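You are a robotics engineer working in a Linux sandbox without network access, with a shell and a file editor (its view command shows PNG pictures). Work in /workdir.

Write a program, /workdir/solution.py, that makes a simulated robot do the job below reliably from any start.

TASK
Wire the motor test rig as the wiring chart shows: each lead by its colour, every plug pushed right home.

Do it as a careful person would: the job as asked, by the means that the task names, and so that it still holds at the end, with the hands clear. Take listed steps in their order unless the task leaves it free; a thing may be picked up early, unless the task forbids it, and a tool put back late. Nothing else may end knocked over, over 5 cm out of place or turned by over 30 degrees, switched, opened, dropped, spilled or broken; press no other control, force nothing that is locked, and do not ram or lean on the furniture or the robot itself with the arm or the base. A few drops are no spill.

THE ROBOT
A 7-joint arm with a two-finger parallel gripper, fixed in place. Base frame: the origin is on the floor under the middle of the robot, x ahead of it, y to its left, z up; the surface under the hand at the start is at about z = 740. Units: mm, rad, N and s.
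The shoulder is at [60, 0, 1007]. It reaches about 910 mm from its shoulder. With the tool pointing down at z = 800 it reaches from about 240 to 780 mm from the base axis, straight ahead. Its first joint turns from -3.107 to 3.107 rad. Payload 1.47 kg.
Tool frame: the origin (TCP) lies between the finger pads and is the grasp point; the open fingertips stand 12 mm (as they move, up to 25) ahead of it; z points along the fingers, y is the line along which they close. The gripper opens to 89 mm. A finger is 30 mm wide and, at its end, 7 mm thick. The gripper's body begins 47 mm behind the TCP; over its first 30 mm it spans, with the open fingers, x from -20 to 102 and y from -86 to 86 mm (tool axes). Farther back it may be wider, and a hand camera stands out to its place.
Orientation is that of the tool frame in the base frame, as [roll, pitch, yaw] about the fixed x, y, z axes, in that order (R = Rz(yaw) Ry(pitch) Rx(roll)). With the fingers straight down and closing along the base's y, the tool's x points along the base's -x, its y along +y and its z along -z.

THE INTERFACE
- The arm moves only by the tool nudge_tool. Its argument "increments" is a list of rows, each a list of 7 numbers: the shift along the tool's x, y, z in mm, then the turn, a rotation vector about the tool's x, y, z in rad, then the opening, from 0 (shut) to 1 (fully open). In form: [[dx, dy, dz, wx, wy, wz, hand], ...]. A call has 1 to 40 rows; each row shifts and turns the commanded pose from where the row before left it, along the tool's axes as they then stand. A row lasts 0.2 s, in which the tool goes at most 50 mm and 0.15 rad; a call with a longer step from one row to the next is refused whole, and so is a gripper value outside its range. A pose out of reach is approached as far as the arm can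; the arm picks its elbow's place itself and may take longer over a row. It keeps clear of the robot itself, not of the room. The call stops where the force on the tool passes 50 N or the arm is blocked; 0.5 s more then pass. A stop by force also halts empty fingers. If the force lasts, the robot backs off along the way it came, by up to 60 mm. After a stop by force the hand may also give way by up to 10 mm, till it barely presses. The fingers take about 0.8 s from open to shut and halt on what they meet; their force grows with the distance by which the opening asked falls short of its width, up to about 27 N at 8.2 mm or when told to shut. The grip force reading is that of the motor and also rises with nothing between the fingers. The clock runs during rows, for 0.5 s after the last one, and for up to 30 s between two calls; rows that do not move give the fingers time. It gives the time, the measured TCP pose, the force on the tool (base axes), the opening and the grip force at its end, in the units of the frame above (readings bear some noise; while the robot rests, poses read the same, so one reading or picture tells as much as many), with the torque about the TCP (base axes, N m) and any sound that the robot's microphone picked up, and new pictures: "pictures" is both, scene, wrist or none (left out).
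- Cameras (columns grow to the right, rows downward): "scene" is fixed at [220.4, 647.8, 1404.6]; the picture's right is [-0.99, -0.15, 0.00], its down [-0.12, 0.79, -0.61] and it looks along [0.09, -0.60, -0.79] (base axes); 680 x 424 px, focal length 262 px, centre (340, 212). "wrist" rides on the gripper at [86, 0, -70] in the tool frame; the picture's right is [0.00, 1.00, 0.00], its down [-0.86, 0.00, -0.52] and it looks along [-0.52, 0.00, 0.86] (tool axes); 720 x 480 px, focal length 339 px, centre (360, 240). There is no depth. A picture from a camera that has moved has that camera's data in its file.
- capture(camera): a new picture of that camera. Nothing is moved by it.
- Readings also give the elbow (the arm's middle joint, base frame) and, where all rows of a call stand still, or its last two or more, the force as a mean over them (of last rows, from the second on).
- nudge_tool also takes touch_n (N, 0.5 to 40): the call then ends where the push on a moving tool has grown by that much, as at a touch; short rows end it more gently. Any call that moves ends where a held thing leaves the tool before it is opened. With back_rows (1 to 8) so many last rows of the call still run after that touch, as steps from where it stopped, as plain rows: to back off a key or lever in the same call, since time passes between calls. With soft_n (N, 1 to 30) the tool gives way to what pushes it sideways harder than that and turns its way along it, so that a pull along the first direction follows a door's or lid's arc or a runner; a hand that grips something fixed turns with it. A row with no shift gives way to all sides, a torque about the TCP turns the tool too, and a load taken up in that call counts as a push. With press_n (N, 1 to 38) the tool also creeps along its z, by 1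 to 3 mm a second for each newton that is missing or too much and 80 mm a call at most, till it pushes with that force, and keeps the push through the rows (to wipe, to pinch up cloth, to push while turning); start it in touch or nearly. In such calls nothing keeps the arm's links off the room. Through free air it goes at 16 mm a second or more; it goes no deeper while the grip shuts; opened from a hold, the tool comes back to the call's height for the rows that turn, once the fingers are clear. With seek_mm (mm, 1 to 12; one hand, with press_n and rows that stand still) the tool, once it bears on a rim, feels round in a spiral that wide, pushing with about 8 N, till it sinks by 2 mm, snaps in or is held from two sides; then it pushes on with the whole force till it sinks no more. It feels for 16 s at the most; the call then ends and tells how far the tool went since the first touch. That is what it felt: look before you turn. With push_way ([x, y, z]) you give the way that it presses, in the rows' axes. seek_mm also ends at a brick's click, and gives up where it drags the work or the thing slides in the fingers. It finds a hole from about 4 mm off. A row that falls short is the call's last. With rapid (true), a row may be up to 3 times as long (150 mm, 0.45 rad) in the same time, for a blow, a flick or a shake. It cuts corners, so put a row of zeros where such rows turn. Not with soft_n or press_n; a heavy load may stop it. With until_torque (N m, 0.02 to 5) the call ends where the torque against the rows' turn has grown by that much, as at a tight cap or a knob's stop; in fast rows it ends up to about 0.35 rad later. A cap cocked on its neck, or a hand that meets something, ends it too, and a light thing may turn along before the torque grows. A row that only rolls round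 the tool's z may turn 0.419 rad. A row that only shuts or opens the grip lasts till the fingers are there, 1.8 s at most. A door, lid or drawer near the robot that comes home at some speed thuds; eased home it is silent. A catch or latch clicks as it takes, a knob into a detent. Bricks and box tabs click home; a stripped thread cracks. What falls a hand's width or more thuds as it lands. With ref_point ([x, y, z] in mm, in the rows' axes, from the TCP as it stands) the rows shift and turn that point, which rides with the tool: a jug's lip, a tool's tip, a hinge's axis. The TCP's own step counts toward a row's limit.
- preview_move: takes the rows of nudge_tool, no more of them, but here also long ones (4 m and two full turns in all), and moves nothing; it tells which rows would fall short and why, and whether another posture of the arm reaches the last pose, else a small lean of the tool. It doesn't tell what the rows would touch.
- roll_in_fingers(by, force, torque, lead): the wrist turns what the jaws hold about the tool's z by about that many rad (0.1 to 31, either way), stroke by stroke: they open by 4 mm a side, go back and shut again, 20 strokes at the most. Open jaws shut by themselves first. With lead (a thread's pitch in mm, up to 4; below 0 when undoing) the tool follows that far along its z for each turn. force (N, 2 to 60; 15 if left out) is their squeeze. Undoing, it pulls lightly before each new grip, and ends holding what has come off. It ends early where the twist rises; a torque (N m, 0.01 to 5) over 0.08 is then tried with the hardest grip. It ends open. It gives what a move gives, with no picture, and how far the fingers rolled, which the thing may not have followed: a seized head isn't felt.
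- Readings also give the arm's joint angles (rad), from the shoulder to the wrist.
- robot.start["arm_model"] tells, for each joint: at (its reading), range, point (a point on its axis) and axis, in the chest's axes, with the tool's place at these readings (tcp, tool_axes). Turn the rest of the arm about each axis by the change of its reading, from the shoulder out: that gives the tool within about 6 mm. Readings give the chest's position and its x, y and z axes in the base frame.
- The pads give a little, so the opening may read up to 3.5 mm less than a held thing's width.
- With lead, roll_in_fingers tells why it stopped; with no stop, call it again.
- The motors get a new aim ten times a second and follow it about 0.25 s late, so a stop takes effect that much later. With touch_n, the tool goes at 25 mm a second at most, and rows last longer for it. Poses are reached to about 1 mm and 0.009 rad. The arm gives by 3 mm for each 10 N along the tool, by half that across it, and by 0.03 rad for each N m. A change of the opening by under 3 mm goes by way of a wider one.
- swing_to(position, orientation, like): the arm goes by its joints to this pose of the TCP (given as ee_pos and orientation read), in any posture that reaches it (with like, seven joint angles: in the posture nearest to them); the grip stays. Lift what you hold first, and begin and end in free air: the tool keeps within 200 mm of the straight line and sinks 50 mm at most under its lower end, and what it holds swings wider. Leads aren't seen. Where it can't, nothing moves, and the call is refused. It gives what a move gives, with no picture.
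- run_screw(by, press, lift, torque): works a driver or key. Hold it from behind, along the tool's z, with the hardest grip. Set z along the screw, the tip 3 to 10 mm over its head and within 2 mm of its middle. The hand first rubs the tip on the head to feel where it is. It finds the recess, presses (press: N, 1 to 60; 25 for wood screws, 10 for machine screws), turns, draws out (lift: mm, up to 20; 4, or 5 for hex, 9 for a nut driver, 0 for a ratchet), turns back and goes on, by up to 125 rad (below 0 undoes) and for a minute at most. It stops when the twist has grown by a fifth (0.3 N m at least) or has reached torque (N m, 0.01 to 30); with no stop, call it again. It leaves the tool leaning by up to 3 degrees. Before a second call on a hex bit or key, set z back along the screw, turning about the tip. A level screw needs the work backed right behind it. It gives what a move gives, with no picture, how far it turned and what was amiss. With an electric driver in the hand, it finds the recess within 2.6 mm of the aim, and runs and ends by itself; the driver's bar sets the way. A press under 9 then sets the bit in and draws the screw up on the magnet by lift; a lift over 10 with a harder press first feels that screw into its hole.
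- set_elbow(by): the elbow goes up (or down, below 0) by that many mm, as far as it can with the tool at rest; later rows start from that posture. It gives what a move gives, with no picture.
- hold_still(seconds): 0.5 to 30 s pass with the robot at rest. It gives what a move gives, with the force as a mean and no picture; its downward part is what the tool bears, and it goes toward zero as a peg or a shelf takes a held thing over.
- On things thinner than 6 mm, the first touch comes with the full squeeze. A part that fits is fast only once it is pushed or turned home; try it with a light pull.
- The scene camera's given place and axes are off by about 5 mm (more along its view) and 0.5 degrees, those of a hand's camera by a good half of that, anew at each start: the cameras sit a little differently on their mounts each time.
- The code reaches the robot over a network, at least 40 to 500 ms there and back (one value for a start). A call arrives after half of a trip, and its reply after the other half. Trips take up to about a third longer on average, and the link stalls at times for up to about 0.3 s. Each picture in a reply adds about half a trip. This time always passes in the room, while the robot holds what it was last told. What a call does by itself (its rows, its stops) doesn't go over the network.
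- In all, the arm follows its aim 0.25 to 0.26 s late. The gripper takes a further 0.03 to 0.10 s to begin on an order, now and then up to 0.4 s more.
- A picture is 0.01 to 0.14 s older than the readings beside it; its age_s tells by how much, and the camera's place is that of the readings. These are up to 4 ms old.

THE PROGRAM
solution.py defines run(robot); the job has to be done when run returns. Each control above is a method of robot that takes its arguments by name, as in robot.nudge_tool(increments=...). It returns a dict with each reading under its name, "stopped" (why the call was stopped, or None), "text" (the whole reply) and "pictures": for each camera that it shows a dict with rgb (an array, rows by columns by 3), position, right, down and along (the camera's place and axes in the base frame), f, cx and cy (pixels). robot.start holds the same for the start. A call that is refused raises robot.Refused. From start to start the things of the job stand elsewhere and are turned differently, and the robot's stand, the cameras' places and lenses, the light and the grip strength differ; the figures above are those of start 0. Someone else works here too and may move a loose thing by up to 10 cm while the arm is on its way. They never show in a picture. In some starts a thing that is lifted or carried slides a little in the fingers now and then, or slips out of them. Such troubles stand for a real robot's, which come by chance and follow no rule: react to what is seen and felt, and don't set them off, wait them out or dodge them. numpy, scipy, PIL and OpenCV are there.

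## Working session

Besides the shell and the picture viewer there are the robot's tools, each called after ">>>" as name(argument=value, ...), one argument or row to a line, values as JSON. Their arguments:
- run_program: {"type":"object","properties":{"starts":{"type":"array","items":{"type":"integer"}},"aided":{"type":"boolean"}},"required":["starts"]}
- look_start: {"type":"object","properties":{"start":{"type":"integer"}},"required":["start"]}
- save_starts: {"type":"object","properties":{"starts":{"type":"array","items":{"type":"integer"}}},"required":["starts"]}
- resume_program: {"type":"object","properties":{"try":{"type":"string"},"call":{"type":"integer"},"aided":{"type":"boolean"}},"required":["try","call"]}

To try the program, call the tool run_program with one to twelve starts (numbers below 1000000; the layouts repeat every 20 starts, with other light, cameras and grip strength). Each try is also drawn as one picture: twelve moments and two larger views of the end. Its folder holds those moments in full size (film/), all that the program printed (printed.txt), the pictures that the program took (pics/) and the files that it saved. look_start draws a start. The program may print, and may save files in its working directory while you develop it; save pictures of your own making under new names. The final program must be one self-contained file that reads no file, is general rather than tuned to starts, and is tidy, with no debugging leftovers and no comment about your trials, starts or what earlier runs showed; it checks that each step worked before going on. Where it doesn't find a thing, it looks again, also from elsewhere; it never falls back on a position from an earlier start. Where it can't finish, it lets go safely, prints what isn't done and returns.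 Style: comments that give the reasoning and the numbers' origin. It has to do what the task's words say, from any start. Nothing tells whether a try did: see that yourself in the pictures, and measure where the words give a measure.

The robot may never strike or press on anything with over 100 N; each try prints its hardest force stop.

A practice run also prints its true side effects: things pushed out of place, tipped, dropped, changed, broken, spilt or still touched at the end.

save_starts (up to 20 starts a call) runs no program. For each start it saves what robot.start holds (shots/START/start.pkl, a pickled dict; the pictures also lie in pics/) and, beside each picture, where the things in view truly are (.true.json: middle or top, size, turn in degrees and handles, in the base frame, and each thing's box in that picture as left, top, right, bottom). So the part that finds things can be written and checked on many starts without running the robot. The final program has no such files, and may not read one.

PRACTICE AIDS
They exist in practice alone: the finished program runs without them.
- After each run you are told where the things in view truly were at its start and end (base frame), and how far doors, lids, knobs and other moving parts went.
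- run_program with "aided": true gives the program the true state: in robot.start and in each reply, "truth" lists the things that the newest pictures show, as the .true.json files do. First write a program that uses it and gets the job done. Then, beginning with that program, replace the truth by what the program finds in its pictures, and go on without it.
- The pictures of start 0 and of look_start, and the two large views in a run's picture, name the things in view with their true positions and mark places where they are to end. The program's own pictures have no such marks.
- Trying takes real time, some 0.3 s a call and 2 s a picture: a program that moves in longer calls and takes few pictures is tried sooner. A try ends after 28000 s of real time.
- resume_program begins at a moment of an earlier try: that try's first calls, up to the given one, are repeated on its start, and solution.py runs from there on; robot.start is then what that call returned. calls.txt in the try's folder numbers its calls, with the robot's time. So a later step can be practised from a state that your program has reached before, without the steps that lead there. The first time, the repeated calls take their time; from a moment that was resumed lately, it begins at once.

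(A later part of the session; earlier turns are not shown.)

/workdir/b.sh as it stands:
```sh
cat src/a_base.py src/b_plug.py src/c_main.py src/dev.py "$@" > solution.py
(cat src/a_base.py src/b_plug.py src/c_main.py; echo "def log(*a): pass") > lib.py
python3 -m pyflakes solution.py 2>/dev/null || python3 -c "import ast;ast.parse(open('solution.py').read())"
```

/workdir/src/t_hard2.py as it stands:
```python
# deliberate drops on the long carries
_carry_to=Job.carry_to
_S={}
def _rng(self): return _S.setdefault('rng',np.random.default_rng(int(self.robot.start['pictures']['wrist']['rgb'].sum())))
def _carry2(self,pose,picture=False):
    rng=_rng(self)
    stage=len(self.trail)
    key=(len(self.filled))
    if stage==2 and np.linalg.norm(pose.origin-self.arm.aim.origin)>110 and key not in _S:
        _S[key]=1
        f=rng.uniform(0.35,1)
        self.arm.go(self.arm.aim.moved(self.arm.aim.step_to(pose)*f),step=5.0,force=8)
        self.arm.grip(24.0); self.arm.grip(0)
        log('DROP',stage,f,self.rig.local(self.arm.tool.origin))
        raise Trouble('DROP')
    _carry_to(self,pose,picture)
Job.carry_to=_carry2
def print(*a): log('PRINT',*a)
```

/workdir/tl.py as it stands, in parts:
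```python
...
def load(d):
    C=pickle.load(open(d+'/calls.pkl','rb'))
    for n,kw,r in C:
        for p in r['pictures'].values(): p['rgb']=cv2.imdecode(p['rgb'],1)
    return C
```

>>> run_program(
  starts=[23,30,36,21,29,22,12,17],
  aided=true,
)

```text
start 23: the program crashed; ended at 0 s after 1 calls; force stops 0; side effects: none; picture: runs/020_start23/film.png
truly, at the start (base frame, mm): red test lead middle [250.0, 307.0, 755.0]; red test plug middle [296.0, 398.0, 758.0], turned -45.0 degrees; red test plug middle [341.0, 353.0, 758.0], turned -45.0 degrees; yellow test lead middle [155.0, 403.0, 755.0]; yellow test plug middle [201.0, 494.0, 758.0], turned -45.0 degrees; yellow test plug middle [246.0, 448.0, 758.0], turned -45.0 degrees; green test lead middle [441.0, 116.0, 755.0]; green test plug middle [487.0, 207.0, 758.0], turned -45.0 degrees; green test plug middle [532.0, 161.0, 758.0], turned -45.0 degrees; blue test lead middle [537.0, 20.0, 755.0]; blue test plug middle [582.0, 111.0, 758.0], turned -45.0 degrees; blue test plug middle [627.0, 66.0, 758.0], turned -45.0 degrees; black test lead middle [345.0, 211.0, 755.0]; black test plug middle [391.0, 302.0, 758.0], turned -45.0 degrees; black test plug middle [437.0, 257.0, 758.0], turned -45.0 degrees; wiring chart middle [579.0, 452.0, 887.0], turned -45.0 degrees
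truly, at the end (base frame, mm): red test lead middle [250.0, 307.0, 755.0]; red test plug middle [296.0, 398.0, 758.0], turned -45.0 degrees; red test plug middle [341.0, 353.0, 758.0], turned -45.0 degrees; yellow test lead middle [155.0, 403.0, 755.0]; yellow test plug middle [201.0, 494.0, 758.0], turned -45.0 degrees; yellow test plug middle [246.0, 448.0, 758.0], turned -45.0 degrees; green test lead middle [441.0, 116.0, 755.0]; green test plug middle [487.0, 207.0, 758.0], turned -45.0 degrees; green test plug middle [532.0, 161.0, 758.0], turned -45.0 degrees; blue test lead middle [537.0, 20.0, 755.0]; blue test plug middle [582.0, 111.0, 758.0], turned -45.0 degrees; blue test plug middle [627.0, 66.0, 758.0], turned -45.0 degrees; black test lead middle [345.0, 211.0, 755.0]; black test plug middle [391.0, 302.0, 758.0], turned -45.0 degrees; black test plug middle [437.0, 257.0, 758.0], turned -45.0 degrees; wiring chart middle [579.0, 452.0, 887.0], turned -45.0 degrees
Traceback (most recent call last):
  File "solution.py", line 1308, in run
    try: _run(REC)
         ~~~~^^^^^
  File "solution.py", line 1270, in run
    job.run()
    ~~~~~~~^^
  File "solution.py", line 1252, in run
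    self.find_rig()
    ~~~~~~~~~~~~~^^
  File "solution.py", line 854, in find_rig
    for view in self.views_of_room():
                ~~~~~~~~~~~~~~~~~~^^
  File "solution.py", line 805, in views_of_room
    yield View(self.robot.capture(camera='scene')['pictures']['scene'])
               ~~~~~~~~~~~~~~~~~~^^^^^^^^^^^^^^^^
  File "solution.py", line 1301, in f
    else: log('#', len(s.calls) - 1, name, r['text'][:200])
          ~~~^^^^^^^^^^^^^^^^^^^^^^^^^^^^^^^^^^^^^^^^^^^^^^
  File "solution.py", line 1282, in log
    print(*[np.round(x, 2) if isinstance(x, (np.ndarray, float, np.floating)) else x for x in a], file=_LOG, flush=True)
    ~~~~~^^^^^^^^^^^^^^^^^^^^^^^^^^^^^^^^^^^^^^^^^^^^^^^^^^^^^^^^^^^^^^^^^^^^^^^^^^^^^^^^^^^^^^^^^^^^^^^^^^^^^^^^^^^^^^^
TypeError: print() got an unexpected keyword argument 'file'

During handling of the above exception, another exception occurred:

Traceback (most recent call last):
  File "solution.py", line 1309, in run
    except Exception: log(_tb.format_exc()); print('CRASH', _tb.format_exc()[-300:])
                      ~~~^^^^^^^^^^^^^^^^^^
  File "solution.py", line 1282, in log
    print(*[np.round(x, 2) if isinstance(x, (np.ndarray, float, np.floating)) else x for x in a], file=_LOG, flush=True)
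    ~~~~~^^^^^^^^^^^^^^^^^^^^^^^^^^^^^^^^^^^^^^^^^^^^^^^^^^^^^^^^^^^^^^^^^^^^^^^^^^^^^^^^^^^^^^^^^^^^^^^^^^^^^^^^^^^^^^^
TypeError: print() got an unexpected keyword argument 'file'

start 30: the program crashed; ended at 0 s after 1 calls; force stops 0; side effects: none; picture: runs/020_start30/film.png
truly, at the start (base frame, mm): red test lead middle [352.0, 160.0, 755.0]; red test plug middle [449.0, 193.0, 758.0], turned -90.0 degrees; red test plug middle [449.0, 129.0, 758.0], turned -90.0 degrees; yellow test lead middle [352.0, 296.0, 755.0]; yellow test plug middle [448.0, 328.0, 758.0], turned -90.0 degrees; yellow test plug middle [449.0, 264.0, 758.0], turned -90.0 degrees; green test lead middle [353.0, -109.0, 755.0]; green test plug middle [450.0, -77.0, 758.0], turned -90.0 degrees; green test plug middle [450.0, -141.0, 758.0], turned -90.0 degrees; blue test lead middle [354.0, -245.0, 755.0]; blue test plug middle [451.0, -212.0, 758.0], turned -90.0 degrees; blue test plug middle [451.0, -276.0, 758.0], turned -90.0 degrees; black test lead middle [353.0, 26.0, 755.0]; black test plug middle [450.0, 58.0, 758.0], turned -90.0 degrees; black test plug middle [450.0, -6.0, 758.0], turned -90.0 degrees; light switch rocker middle [734.0, 250.0, 1193.0], turned to 7.0 degrees (shut -7.0, open 7.0)
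truly, at the end (base frame, mm): red test lead middle [352.0, 160.0, 755.0]; red test plug middle [449.0, 193.0, 758.0], turned -90.0 degrees; red test plug middle [449.0, 129.0, 758.0], turned -90.0 degrees; yellow test lead middle [352.0, 296.0, 755.0]; yellow test plug middle [448.0, 328.0, 758.0], turned -90.0 degrees; yellow test plug middle [449.0, 264.0, 758.0], turned -90.0 degrees; green test lead middle [353.0, -109.0, 755.0]; green test plug middle [450.0, -77.0, 758.0], turned -90.0 degrees; green test plug middle [450.0, -141.0, 758.0], turned -90.0 degrees; blue test lead middle [354.0, -245.0, 755.0]; blue test plug middle [451.0, -212.0, 758.0], turned -90.0 degrees; blue test plug middle [451.0, -276.0, 758.0], turned -90.0 degrees; black test lead middle [353.0, 26.0, 755.0]; black test plug middle [450.0, 58.0, 758.0], turned -90.0 degrees; black test plug middle [450.0, -6.0, 758.0], turned -90.0 degrees; light switch rocker middle [734.0, 250.0, 1193.0], turned to 7.0 degrees (shut -7.0, open 7.0)
truly, parts that move: light switch rocker turns from -7 (shut) to 7 (open) degrees: 7 at the start, 7 to 7 on the way, 7 at the end
Traceback (most recent call last):
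  File "solution.py", line 1308, in run
    try: _run(REC)
         ~~~~^^^^^
  File "solution.py", line 1270, in run
    job.run()
    ~~~~~~~^^
  File "solution.py", line 1252, in run
    self.find_rig()
    ~~~~~~~~~~~~~^^
  File "solution.py", line 854, in find_rig
    for view in self.views_of_room():
                ~~~~~~~~~~~~~~~~~~^^
  File "solution.py", line 805, in views_of_room
    yield View(self.robot.capture(camera='scene')['pictures']['scene'])
               ~~~~~~~~~~~~~~~~~~^^^^^^^^^^^^^^^^
  File "solution.py", line 1301, in f
    else: log('#', len(s.calls) - 1, name, r['text'][:200])
          ~~~^^^^^^^^^^^^^^^^^^^^^^^^^^^^^^^^^^^^^^^^^^^^^^
  File "solution.py", line 1282, in log
    print(*[np.round(x, 2) if isinstance(x, (np.ndarray, float, np.floating)) else x for x in a], file=_LOG, flush=True)
    ~~~~~^^^^^^^^^^^^^^^^^^^^^^^^^^^^^^^^^^^^^^^^^^^^^^^^^^^^^^^^^^^^^^^^^^^^^^^^^^^^^^^^^^^^^^^^^^^^^^^^^^^^^^^^^^^^^^^
TypeError: print() got an unexpected keyword argument 'file'

During handling of the above exception, another exception occurred:

Traceback (most recent call last):
  File "solution.py", line 1309, in run
    except Exception: log(_tb.format_exc()); print('CRASH', _tb.format_exc()[-300:])
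                      ~~~^^^^^^^^^^^^^^^^^^
  File "solution.py", line 1282, in log
    print(*[np.round(x, 2) if isinstance(x, (np.ndarray, float, np.floating)) else x for x in a], file=_LOG, flush=True)
    ~~~~~^^^^^^^^^^^^^^^^^^^^^^^^^^^^^^^^^^^^^^^^^^^^^^^^^^^^^^^^^^^^^^^^^^^^^^^^^^^^^^^^^^^^^^^^^^^^^^^^^^^^^^^^^^^^^^^
TypeError: print() got an unexpected keyword argument 'file'

start 36: the program crashed; ended at 0 s after 1 calls; force stops 0; side effects: none; picture: runs/020_start36/film.png
truly, at the start (base frame, mm): red test lead middle [340.0, 439.0, 755.0]; red test plug middle [386.0, 531.0, 758.0], turned -45.0 degrees; red test plug middle [431.0, 485.0, 758.0], turned -45.0 degrees; yellow test lead middle [245.0, 535.0, 755.0]; yellow test plug middle [290.0, 626.0, 758.0], turned -45.0 degrees; yellow test plug middle [336.0, 581.0, 758.0], turned -45.0 degrees; green test lead middle [531.0, 249.0, 755.0]; green test plug middle [577.0, 340.0, 758.0], turned -45.0 degrees; green test plug middle [622.0, 295.0, 758.0], turned -45.0 degrees; blue test lead middle [627.0, 153.0, 755.0]; blue test plug middle [672.0, 244.0, 758.0], turned -45.0 degrees; blue test plug middle [718.0, 199.0, 758.0], turned -45.0 degrees; black test lead middle [436.0, 344.0, 755.0]; black test plug middle [481.0, 435.0, 758.0], turned -45.0 degrees; black test plug middle [527.0, 390.0, 758.0], turned -45.0 degrees
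truly, at the end (base frame, mm): red test lead middle [340.0, 439.0, 755.0]; red test plug middle [386.0, 531.0, 758.0], turned -45.0 degrees; red test plug middle [431.0, 485.0, 758.0], turned -45.0 degrees; yellow test lead middle [245.0, 535.0, 755.0]; yellow test plug middle [290.0, 626.0, 758.0], turned -45.0 degrees; yellow test plug middle [336.0, 581.0, 758.0], turned -45.0 degrees; green test lead middle [531.0, 249.0, 755.0]; green test plug middle [577.0, 340.0, 758.0], turned -45.0 degrees; green test plug middle [622.0, 295.0, 758.0], turned -45.0 degrees; blue test lead middle [627.0, 153.0, 755.0]; blue test plug middle [672.0, 244.0, 758.0], turned -45.0 degrees; blue test plug middle [718.0, 199.0, 758.0], turned -45.0 degrees; black test lead middle [436.0, 344.0, 755.0]; black test plug middle [481.0, 435.0, 758.0], turned -45.0 degrees; black test plug middle [527.0, 390.0, 758.0], turned -45.0 degrees
Traceback (most recent call last):
  File "solution.py", line 1308, in run
    try: _run(REC)
         ~~~~^^^^^
  File "solution.py", line 1270, in run
    job.run()
    ~~~~~~~^^
  File "solution.py", line 1252, in run
    self.find_rig()
    ~~~~~~~~~~~~~^^
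  File "solution.py", line 854, in find_rig
    for view in self.views_of_room():
                ~~~~~~~~~~~~~~~~~~^^
  File "solution.py", line 805, in views_of_room
    yield View(self.robot.capture(camera='scene')['pictures']['scene'])
               ~~~~~~~~~~~~~~~~~~^^^^^^^^^^^^^^^^
  File "solution.py", line 1301, in f
    else: log('#', len(s.calls) - 1, name, r['text'][:200])
          ~~~^^^^^^^^^^^^^^^^^^^^^^^^^^^^^^^^^^^^^^^^^^^^^^
  File "solution.py", line 1282, in log
    print(*[np.round(x, 2) if isinstance(x, (np.ndarray, float, np.floating)) else x for x in a], file=_LOG, flush=True)
    ~~~~~^^^^^^^^^^^^^^^^^^^^^^^^^^^^^^^^^^^^^^^^^^^^^^^^^^^^^^^^^^^^^^^^^^^^^^^^^^^^^^^^^^^^^^^^^^^^^^^^^^^^^^^^^^^^^^^
TypeError: print() got an unexpected keyword argument 'file'

During handling of the above exception, another exception occurred:

Traceback (most recent call last):
  File "solution.py", line 1309, in run
    except Exception: log(_tb.format_exc()); print('CRASH', _tb.format_exc()[-300:])
                      ~~~^^^^^^^^^^^^^^^^^^
  File "solution.py", line 1282, in log
    print(*[np.round(x, 2) if isinstance(x, (np.ndarray, float, np.floating)) else x for x in a], file=_LOG, flush=True)
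    ~~~~~^^^^^^^^^^^^^^^^^^^^^^^^^^^^^^^^^^^^^^^^^^^^^^^^^^^^^^^^^^^^^^^^^^^^^^^^^^^^^^^^^^^^^^^^^^^^^^^^^^^^^^^^^^^^^^^
TypeError: print() got an unexpected keyword argument 'file'

start 21: the program crashed; ended at 0 s after 1 calls; force stops 0; side effects: none; picture: runs/020_start21/film.png
truly, at the start (base frame, mm): red test lead middle [135.0, 434.0, 755.0]; red test plug middle [179.0, 525.0, 758.0], turned -45.0 degrees; red test plug middle [225.0, 480.0, 758.0], turned -45.0 degrees; yellow test lead middle [38.0, 528.0, 755.0]; yellow test plug middle [83.0, 620.0, 758.0], turned -45.0 degrees; yellow test plug middle [129.0, 575.0, 758.0], turned -45.0 degrees; green test lead middle [327.0, 244.0, 755.0]; green test plug middle [372.0, 336.0, 758.0], turned -45.0 degrees; green test plug middle [418.0, 291.0, 758.0], turned -45.0 degrees; blue test lead middle [424.0, 150.0, 755.0]; blue test plug middle [468.0, 241.0, 758.0], turned -45.0 degrees; blue test plug middle [514.0, 196.0, 758.0], turned -45.0 degrees; black test lead middle [231.0, 339.0, 755.0]; black test plug middle [276.0, 430.0, 758.0], turned -45.0 degrees; black test plug middle [321.0, 385.0, 758.0], turned -45.0 degrees; motor test rig middle [296.0, 406.0, 801.0], turned -45.0 degrees
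truly, at the end (base frame, mm): red test lead middle [135.0, 434.0, 755.0]; red test plug middle [179.0, 525.0, 758.0], turned -45.0 degrees; red test plug middle [225.0, 480.0, 758.0], turned -45.0 degrees; yellow test lead middle [38.0, 528.0, 755.0]; yellow test plug middle [83.0, 620.0, 758.0], turned -45.0 degrees; yellow test plug middle [129.0, 575.0, 758.0], turned -45.0 degrees; green test lead middle [327.0, 244.0, 755.0]; green test plug middle [372.0, 336.0, 758.0], turned -45.0 degrees; green test plug middle [418.0, 291.0, 758.0], turned -45.0 degrees; blue test lead middle [424.0, 150.0, 755.0]; blue test plug middle [468.0, 241.0, 758.0], turned -45.0 degrees; blue test plug middle [514.0, 196.0, 758.0], turned -45.0 degrees; black test lead middle [231.0, 339.0, 755.0]; black test plug middle [276.0, 430.0, 758.0], turned -45.0 degrees; black test plug middle [321.0, 385.0, 758.0], turned -45.0 degrees; motor test rig middle [296.0, 406.0, 801.0], turned -45.0 degrees
Traceback (most recent call last):
  File "solution.py", line 1308, in run
    try: _run(REC)
         ~~~~^^^^^
  File "solution.py", line 1270, in run
    job.run()
    ~~~~~~~^^
  File "solution.py", line 1252, in run
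    self.find_rig()
    ~~~~~~~~~~~~~^^
  File "solution.py", line 854, in find_rig
    for view in self.views_of_room():
                ~~~~~~~~~~~~~~~~~~^^
  File "solution.py", line 805, in views_of_room
    yield View(self.robot.capture(camera='scene')['pictures']['scene'])
               ~~~~~~~~~~~~~~~~~~^^^^^^^^^^^^^^^^
  File "solution.py", line 1301, in f
    else: log('#', len(s.calls) - 1, name, r['text'][:200])
          ~~~^^^^^^^^^^^^^^^^^^^^^^^^^^^^^^^^^^^^^^^^^^^^^^
  File "solution.py", line 1282, in log
    print(*[np.round(x, 2) if isinstance(x, (np.ndarray, float, np.floating)) else x for x in a], file=_LOG, flush=True)
    ~~~~~^^^^^^^^^^^^^^^^^^^^^^^^^^^^^^^^^^^^^^^^^^^^^^^^^^^^^^^^^^^^^^^^^^^^^^^^^^^^^^^^^^^^^^^^^^^^^^^^^^^^^^^^^^^^^^^
TypeError: print() got an unexpected keyword argument 'file'

During handling of the above exception, another exception occurred:

Traceback (most recent call last):
  File "solution.py", line 1309, in run
    except Exception: log(_tb.format_exc()); print('CRASH', _tb.format_exc()[-300:])
                      ~~~^^^^^^^^^^^^^^^^^^
  File "solution.py", line 1282, in log
    print(*[np.round(x, 2) if isinstance(x, (np.ndarray, float, np.floating)) else x for x in a], file=_LOG, flush=True)
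    ~~~~~^^^^^^^^^^^^^^^^^^^^^^^^^^^^^^^^^^^^^^^^^^^^^^^^^^^^^^^^^^^^^^^^^^^^^^^^^^^^^^^^^^^^^^^^^^^^^^^^^^^^^^^^^^^^^^^
TypeError: print() got an unexpected keyword argument 'file'

start 29: the program crashed; ended at 0 s after 1 calls; force stops 0; side effects: none; picture: runs/020_start29/film.png
truly, at the start (base frame, mm): red test lead middle [389.0, 389.0, 755.0]; red test plug middle [434.0, 480.0, 758.0], turned -44.0 degrees; red test plug middle [479.0, 435.0, 758.0], turned -44.0 degrees; yellow test lead middle [293.0, 483.0, 755.0]; yellow test plug middle [337.0, 575.0, 758.0], turned -44.0 degrees; yellow test plug middle [383.0, 530.0, 758.0], turned -44.0 degrees; green test lead middle [582.0, 200.0, 755.0]; green test plug middle [627.0, 291.0, 758.0], turned -44.0 degrees; green test plug middle [672.0, 246.0, 758.0], turned -44.0 degrees; blue test lead middle [679.0, 105.0, 755.0]; blue test plug middle [723.0, 197.0, 758.0], turned -44.0 degrees; blue test plug middle [769.0, 152.0, 758.0], turned -44.0 degrees; black test lead middle [485.0, 294.0, 755.0]; black test plug middle [530.0, 386.0, 758.0], turned -44.0 degrees; black test plug middle [576.0, 341.0, 758.0], turned -44.0 degrees
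truly, at the end (base frame, mm): red test lead middle [389.0, 389.0, 755.0]; red test plug middle [434.0, 480.0, 758.0], turned -44.0 degrees; red test plug middle [479.0, 435.0, 758.0], turned -44.0 degrees; yellow test lead middle [293.0, 483.0, 755.0]; yellow test plug middle [337.0, 575.0, 758.0], turned -44.0 degrees; yellow test plug middle [383.0, 530.0, 758.0], turned -44.0 degrees; green test lead middle [582.0, 200.0, 755.0]; green test plug middle [627.0, 291.0, 758.0], turned -44.0 degrees; green test plug middle [672.0, 246.0, 758.0], turned -44.0 degrees; blue test lead middle [679.0, 105.0, 755.0]; blue test plug middle [723.0, 197.0, 758.0], turned -44.0 degrees; blue test plug middle [769.0, 152.0, 758.0], turned -44.0 degrees; black test lead middle [485.0, 294.0, 755.0]; black test plug middle [530.0, 386.0, 758.0], turned -44.0 degrees; black test plug middle [576.0, 341.0, 758.0], turned -44.0 degrees
Traceback (most recent call last):
  File "solution.py", line 1308, in run
    try: _run(REC)
         ~~~~^^^^^
  File "solution.py", line 1270, in run
    job.run()
    ~~~~~~~^^
  File "solution.py", line 1252, in run
    self.find_rig()
    ~~~~~~~~~~~~~^^
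  File "solution.py", line 854, in find_rig
    for view in self.views_of_room():
                ~~~~~~~~~~~~~~~~~~^^
  File "solution.py", line 805, in views_of_room
    yield View(self.robot.capture(camera='scene')['pictures']['scene'])
               ~~~~~~~~~~~~~~~~~~^^^^^^^^^^^^^^^^
  File "solution.py", line 1301, in f
    else: log('#', len(s.calls) - 1, name, r['text'][:200])
          ~~~^^^^^^^^^^^^^^^^^^^^^^^^^^^^^^^^^^^^^^^^^^^^^^
  File "solution.py", line 1282, in log
    print(*[np.round(x, 2) if isinstance(x, (np.ndarray, float, np.floating)) else x for x in a], file=_LOG, flush=True)
    ~~~~~^^^^^^^^^^^^^^^^^^^^^^^^^^^^^^^^^^^^^^^^^^^^^^^^^^^^^^^^^^^^^^^^^^^^^^^^^^^^^^^^^^^^^^^^^^^^^^^^^^^^^^^^^^^^^^^
TypeError: print() got an unexpected keyword argument 'file'

During handling of the above exception, another exception occurred:

Traceback (most recent call last):
  File "solution.py", line 1309, in run
    except Exception: log(_tb.format_exc()); print('CRASH', _tb.format_exc()[-300:])
                      ~~~^^^^^^^^^^^^^^^^^^
  File "solution.py", line 1282, in log
    print(*[np.round(x, 2) if isinstance(x, (np.ndarray, float, np.floating)) else x for x in a], file=_LOG, flush=True)
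    ~~~~~^^^^^^^^^^^^^^^^^^^^^^^^^^^^^^^^^^^^^^^^^^^^^^^^^^^^^^^^^^^^^^^^^^^^^^^^^^^^^^^^^^^^^^^^^^^^^^^^^^^^^^^^^^^^^^^
TypeError: print() got an unexpected keyword argument 'file'

start 22: the program crashed; ended at 0 s after 1 calls; force stops 0; side effects: none; picture: runs/020_start22/film.png
truly, at the start (base frame, mm): red test lead middle [291.0, 496.0, 755.0]; red test plug middle [337.0, 587.0, 758.0], turned -45.0 degrees; red test plug middle [382.0, 542.0, 758.0], turned -45.0 degrees; yellow test lead middle [195.0, 591.0, 755.0]; yellow test plug middle [241.0, 682.0, 758.0], turned -45.0 degrees; yellow test plug middle [286.0, 637.0, 758.0], turned -45.0 degrees; green test lead middle [482.0, 305.0, 755.0]; green test plug middle [527.0, 396.0, 758.0], turned -45.0 degrees; green test plug middle [573.0, 351.0, 758.0], turned -45.0 degrees; blue test lead middle [578.0, 209.0, 755.0]; blue test plug middle [623.0, 300.0, 758.0], turned -45.0 degrees; blue test plug middle [668.0, 255.0, 758.0], turned -45.0 degrees; black test lead middle [386.0, 400.0, 755.0]; black test plug middle [432.0, 491.0, 758.0], turned -45.0 degrees; black test plug middle [477.0, 446.0, 758.0], turned -45.0 degrees; motor test rig middle [453.0, 467.0, 801.0], turned -45.0 degrees
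truly, at the end (base frame, mm): red test lead middle [291.0, 496.0, 755.0]; red test plug middle [337.0, 587.0, 758.0], turned -45.0 degrees; red test plug middle [382.0, 542.0, 758.0], turned -45.0 degrees; yellow test lead middle [195.0, 591.0, 755.0]; yellow test plug middle [241.0, 682.0, 758.0], turned -45.0 degrees; yellow test plug middle [286.0, 637.0, 758.0], turned -45.0 degrees; green test lead middle [482.0, 305.0, 755.0]; green test plug middle [527.0, 396.0, 758.0], turned -45.0 degrees; green test plug middle [573.0, 351.0, 758.0], turned -45.0 degrees; blue test lead middle [578.0, 209.0, 755.0]; blue test plug middle [623.0, 300.0, 758.0], turned -45.0 degrees; blue test plug middle [668.0, 255.0, 758.0], turned -45.0 degrees; black test lead middle [386.0, 400.0, 755.0]; black test plug middle [432.0, 491.0, 758.0], turned -45.0 degrees; black test plug middle [477.0, 446.0, 758.0], turned -45.0 degrees; motor test rig middle [453.0, 467.0, 801.0], turned -45.0 degrees
Traceback (most recent call last):
  File "solution.py", line 1308, in run
    try: _run(REC)
         ~~~~^^^^^
  File "solution.py", line 1270, in run
    job.run()
    ~~~~~~~^^
  File "solution.py", line 1252, in run
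    self.find_rig()
    ~~~~~~~~~~~~~^^
  File "solution.py", line 854, in find_rig
    for view in self.views_of_room():
                ~~~~~~~~~~~~~~~~~~^^
  File "solution.py", line 805, in views_of_room
    yield View(self.robot.capture(camera='scene')['pictures']['scene'])
               ~~~~~~~~~~~~~~~~~~^^^^^^^^^^^^^^^^
  File "solution.py", line 1301, in f
    else: log('#', len(s.calls) - 1, name, r['text'][:200])
          ~~~^^^^^^^^^^^^^^^^^^^^^^^^^^^^^^^^^^^^^^^^^^^^^^
  File "solution.py", line 1282, in log
    print(*[np.round(x, 2) if isinstance(x, (np.ndarray, float, np.floating)) else x for x in a], file=_LOG, flush=True)
    ~~~~~^^^^^^^^^^^^^^^^^^^^^^^^^^^^^^^^^^^^^^^^^^^^^^^^^^^^^^^^^^^^^^^^^^^^^^^^^^^^^^^^^^^^^^^^^^^^^^^^^^^^^^^^^^^^^^^
TypeError: print() got an unexpected keyword argument 'file'

During handling of the above exception, another exception occurred:

Traceback (most recent call last):
  File "solution.py", line 1309, in run
    except Exception: log(_tb.format_exc()); print('CRASH', _tb.format_exc()[-300:])
                      ~~~^^^^^^^^^^^^^^^^^^
  File "solution.py", line 1282, in log
    print(*[np.round(x, 2) if isinstance(x, (np.ndarray, float, np.floating)) else x for x in a], file=_LOG, flush=True)
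    ~~~~~^^^^^^^^^^^^^^^^^^^^^^^^^^^^^^^^^^^^^^^^^^^^^^^^^^^^^^^^^^^^^^^^^^^^^^^^^^^^^^^^^^^^^^^^^^^^^^^^^^^^^^^^^^^^^^^
TypeError: print() got an unexpected keyword argument 'file'

start 12: the program crashed; ended at 1 s after 1 calls; force stops 0; side effects: none; picture: runs/020_start12/film.png
truly, at the start (base frame, mm): red test lead middle [190.0, 370.0, 755.0]; red test plug middle [235.0, 461.0, 758.0], turned -45.0 degrees; red test plug middle [280.0, 416.0, 758.0], turned -45.0 degrees; yellow test lead middle [94.0, 465.0, 755.0]; yellow test plug middle [139.0, 556.0, 758.0], turned -45.0 degrees; yellow test plug middle [184.0, 511.0, 758.0], turned -45.0 degrees; green test lead middle [382.0, 180.0, 755.0]; green test plug middle [427.0, 271.0, 758.0], turned -45.0 degrees; green test plug middle [472.0, 226.0, 758.0], turned -45.0 degrees; blue test lead middle [478.0, 85.0, 755.0]; blue test plug middle [523.0, 176.0, 758.0], turned -45.0 degrees; blue test plug middle [568.0, 131.0, 758.0], turned -45.0 degrees; black test lead middle [286.0, 275.0, 755.0]; black test plug middle [331.0, 366.0, 758.0], turned -45.0 degrees; black test plug middle [376.0, 321.0, 758.0], turned -45.0 degrees; motor test rig middle [352.0, 342.0, 801.0], turned -45.0 degrees
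truly, at the end (base frame, mm): red test lead middle [190.0, 370.0, 755.0]; red test plug middle [235.0, 461.0, 758.0], turned -45.0 degrees; red test plug middle [280.0, 416.0, 758.0], turned -45.0 degrees; yellow test lead middle [94.0, 465.0, 755.0]; yellow test plug middle [139.0, 556.0, 758.0], turned -45.0 degrees; yellow test plug middle [184.0, 511.0, 758.0], turned -45.0 degrees; green test lead middle [382.0, 180.0, 755.0]; green test plug middle [427.0, 271.0, 758.0], turned -45.0 degrees; green test plug middle [472.0, 226.0, 758.0], turned -45.0 degrees; blue test lead middle [478.0, 85.0, 755.0]; blue test plug middle [523.0, 176.0, 758.0], turned -45.0 degrees; blue test plug middle [568.0, 131.0, 758.0], turned -45.0 degrees; black test lead middle [286.0, 275.0, 755.0]; black test plug middle [331.0, 366.0, 758.0], turned -45.0 degrees; black test plug middle [376.0, 321.0, 758.0], turned -45.0 degrees; motor test rig middle [352.0, 342.0, 801.0], turned -45.0 degrees
Traceback (most recent call last):
  File "solution.py", line 1308, in run
    try: _run(REC)
         ~~~~^^^^^
  File "solution.py", line 1270, in run
    job.run()
    ~~~~~~~^^
  File "solution.py", line 1252, in run
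    self.find_rig()
    ~~~~~~~~~~~~~^^
  File "solution.py", line 854, in find_rig
    for view in self.views_of_room():
                ~~~~~~~~~~~~~~~~~~^^
  File "solution.py", line 805, in views_of_room
    yield View(self.robot.capture(camera='scene')['pictures']['scene'])
               ~~~~~~~~~~~~~~~~~~^^^^^^^^^^^^^^^^
  File "solution.py", line 1301, in f
    else: log('#', len(s.calls) - 1, name, r['text'][:200])
          ~~~^^^^^^^^^^^^^^^^^^^^^^^^^^^^^^^^^^^^^^^^^^^^^^
  File "solution.py", line 1282, in log
    print(*[np.round(x, 2) if isinstance(x, (np.ndarray, float, np.floating)) else x for x in a], file=_LOG, flush=True)
    ~~~~~^^^^^^^^^^^^^^^^^^^^^^^^^^^^^^^^^^^^^^^^^^^^^^^^^^^^^^^^^^^^^^^^^^^^^^^^^^^^^^^^^^^^^^^^^^^^^^^^^^^^^^^^^^^^^^^
TypeError: print() got an unexpected keyword argument 'file'

During handling of the above exception, another exception occurred:

Traceback (most recent call last):
  File "solution.py", line 1309, in run
    except Exception: log(_tb.format_exc()); print('CRASH', _tb.format_exc()[-300:])
                      ~~~^^^^^^^^^^^^^^^^^^
  File "solution.py", line 1282, in log
    print(*[np.round(x, 2) if isinstance(x, (np.ndarray, float, np.floating)) else x for x in a], file=_LOG, flush=True)
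    ~~~~~^^^^^^^^^^^^^^^^^^^^^^^^^^^^^^^^^^^^^^^^^^^^^^^^^^^^^^^^^^^^^^^^^^^^^^^^^^^^^^^^^^^^^^^^^^^^^^^^^^^^^^^^^^^^^^^
TypeError: print() got an unexpected keyword argument 'file'

start 17: the program crashed; ended at 0 s after 1 calls; force stops 0; side effects: none; picture: runs/020_start17/film.png
truly, at the start (base frame, mm): red test lead middle [291.0, 425.0, 755.0]; red test plug middle [337.0, 516.0, 758.0], turned -45.0 degrees; red test plug middle [382.0, 471.0, 758.0], turned -45.0 degrees; yellow test lead middle [195.0, 521.0, 755.0]; yellow test plug middle [241.0, 612.0, 758.0], turned -45.0 degrees; yellow test plug middle [286.0, 566.0, 758.0], turned -45.0 degrees; green test lead middle [482.0, 234.0, 755.0]; green test plug middle [527.0, 325.0, 758.0], turned -45.0 degrees; green test plug middle [573.0, 280.0, 758.0], turned -45.0 degrees; blue test lead middle [578.0, 139.0, 755.0]; blue test plug middle [623.0, 230.0, 758.0], turned -45.0 degrees; blue test plug middle [668.0, 185.0, 758.0], turned -45.0 degrees; black test lead middle [386.0, 330.0, 755.0]; black test plug middle [432.0, 421.0, 758.0], turned -45.0 degrees; black test plug middle [477.0, 375.0, 758.0], turned -45.0 degrees
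truly, at the end (base frame, mm): red test lead middle [291.0, 425.0, 755.0]; red test plug middle [337.0, 516.0, 758.0], turned -45.0 degrees; red test plug middle [382.0, 471.0, 758.0], turned -45.0 degrees; yellow test lead middle [195.0, 521.0, 755.0]; yellow test plug middle [241.0, 612.0, 758.0], turned -45.0 degrees; yellow test plug middle [286.0, 566.0, 758.0], turned -45.0 degrees; green test lead middle [482.0, 234.0, 755.0]; green test plug middle [527.0, 325.0, 758.0], turned -45.0 degrees; green test plug middle [573.0, 280.0, 758.0], turned -45.0 degrees; blue test lead middle [578.0, 139.0, 755.0]; blue test plug middle [623.0, 230.0, 758.0], turned -45.0 degrees; blue test plug middle [668.0, 185.0, 758.0], turned -45.0 degrees; black test lead middle [386.0, 330.0, 755.0]; black test plug middle [432.0, 421.0, 758.0], turned -45.0 degrees; black test plug middle [477.0, 375.0, 758.0], turned -45.0 degrees
Traceback (most recent call last):
  File "solution.py", line 1308, in run
    try: _run(REC)
         ~~~~^^^^^
  File "solution.py", line 1270, in run
    job.run()
    ~~~~~~~^^
  File "solution.py", line 1252, in run
    self.find_rig()
    ~~~~~~~~~~~~~^^
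  File "solution.py", line 854, in find_rig
    for view in self.views_of_room():
                ~~~~~~~~~~~~~~~~~~^^
  File "solution.py", line 805, in views_of_room
    yield View(self.robot.capture(camera='scene')['pictures']['scene'])
               ~~~~~~~~~~~~~~~~~~^^^^^^^^^^^^^^^^
  File "solution.py", line 1301, in f
    else: log('#', len(s.calls) - 1, name, r['text'][:200])
          ~~~^^^^^^^^^^^^^^^^^^^^^^^^^^^^^^^^^^^^^^^^^^^^^^
  File "solution.py", line 1282, in log
    print(*[np.round(x, 2) if isinstance(x, (np.ndarray, float, np.floating)) else x for x in a], file=_LOG, flush=True)
    ~~~~~^^^^^^^^^^^^^^^^^^^^^^^^^^^^^^^^^^^^^^^^^^^^^^^^^^^^^^^^^^^^^^^^^^^^^^^^^^^^^^^^^^^^^^^^^^^^^^^^^^^^^^^^^^^^^^^
TypeError: print() got an unexpected keyword argument 'file'

During handling of the above exception, another exception occurred:

Traceback (most recent call last):
  File "solution.py", line 1309, in run
    except Exception: log(_tb.format_exc()); print('CRASH', _tb.format_exc()[-300:])
                      ~~~^^^^^^^^^^^^^^^^^^
  File "solution.py", line 1282, in log
    print(*[np.round(x, 2) if isinstance(x, (np.ndarray, float, np.floating)) else x for x in a], file=_LOG, flush=True)
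    ~~~~~^^^^^^^^^^^^^^^^^^^^^^^^^^^^^^^^^^^^^^^^^^^^^^^^^^^^^^^^^^^^^^^^^^^^^^^^^^^^^^^^^^^^^^^^^^^^^^^^^^^^^^^^^^^^^^^
TypeError: print() got an unexpected keyword argument 'file'
```

```bash
cd /workdir && sed -i '/^def print/d' src/t_hard2.py && sh b.sh src/t_hard2.py && tail -3 solution.py && python3 - <<'E'
# smoke test: replay recorded replies through the build
import os,tl,runpy,numpy as np
C=tl.load('runs/019_start22');os.makedirs('/tmp/smoke',exist_ok=True);os.chdir('/tmp/smoke')
class R:
    class Refused(Exception): pass
    start=C[0][2];k=0
    def __getattr__(s,n):
        def f(**kw):
            s.k+=1
            if s.k>45: raise SystemExit('ok')
            assert C[s.k][0]==n,(s.k,n,C[s.k][0]);return C[s.k][2]
        return f
runpy.run_path('/workdir/solution.py')['run'](R())
E
```

```text
        raise Trouble('DROP')
    _carry_to(self,pose,picture)
Job.carry_to=_carry2ok
```

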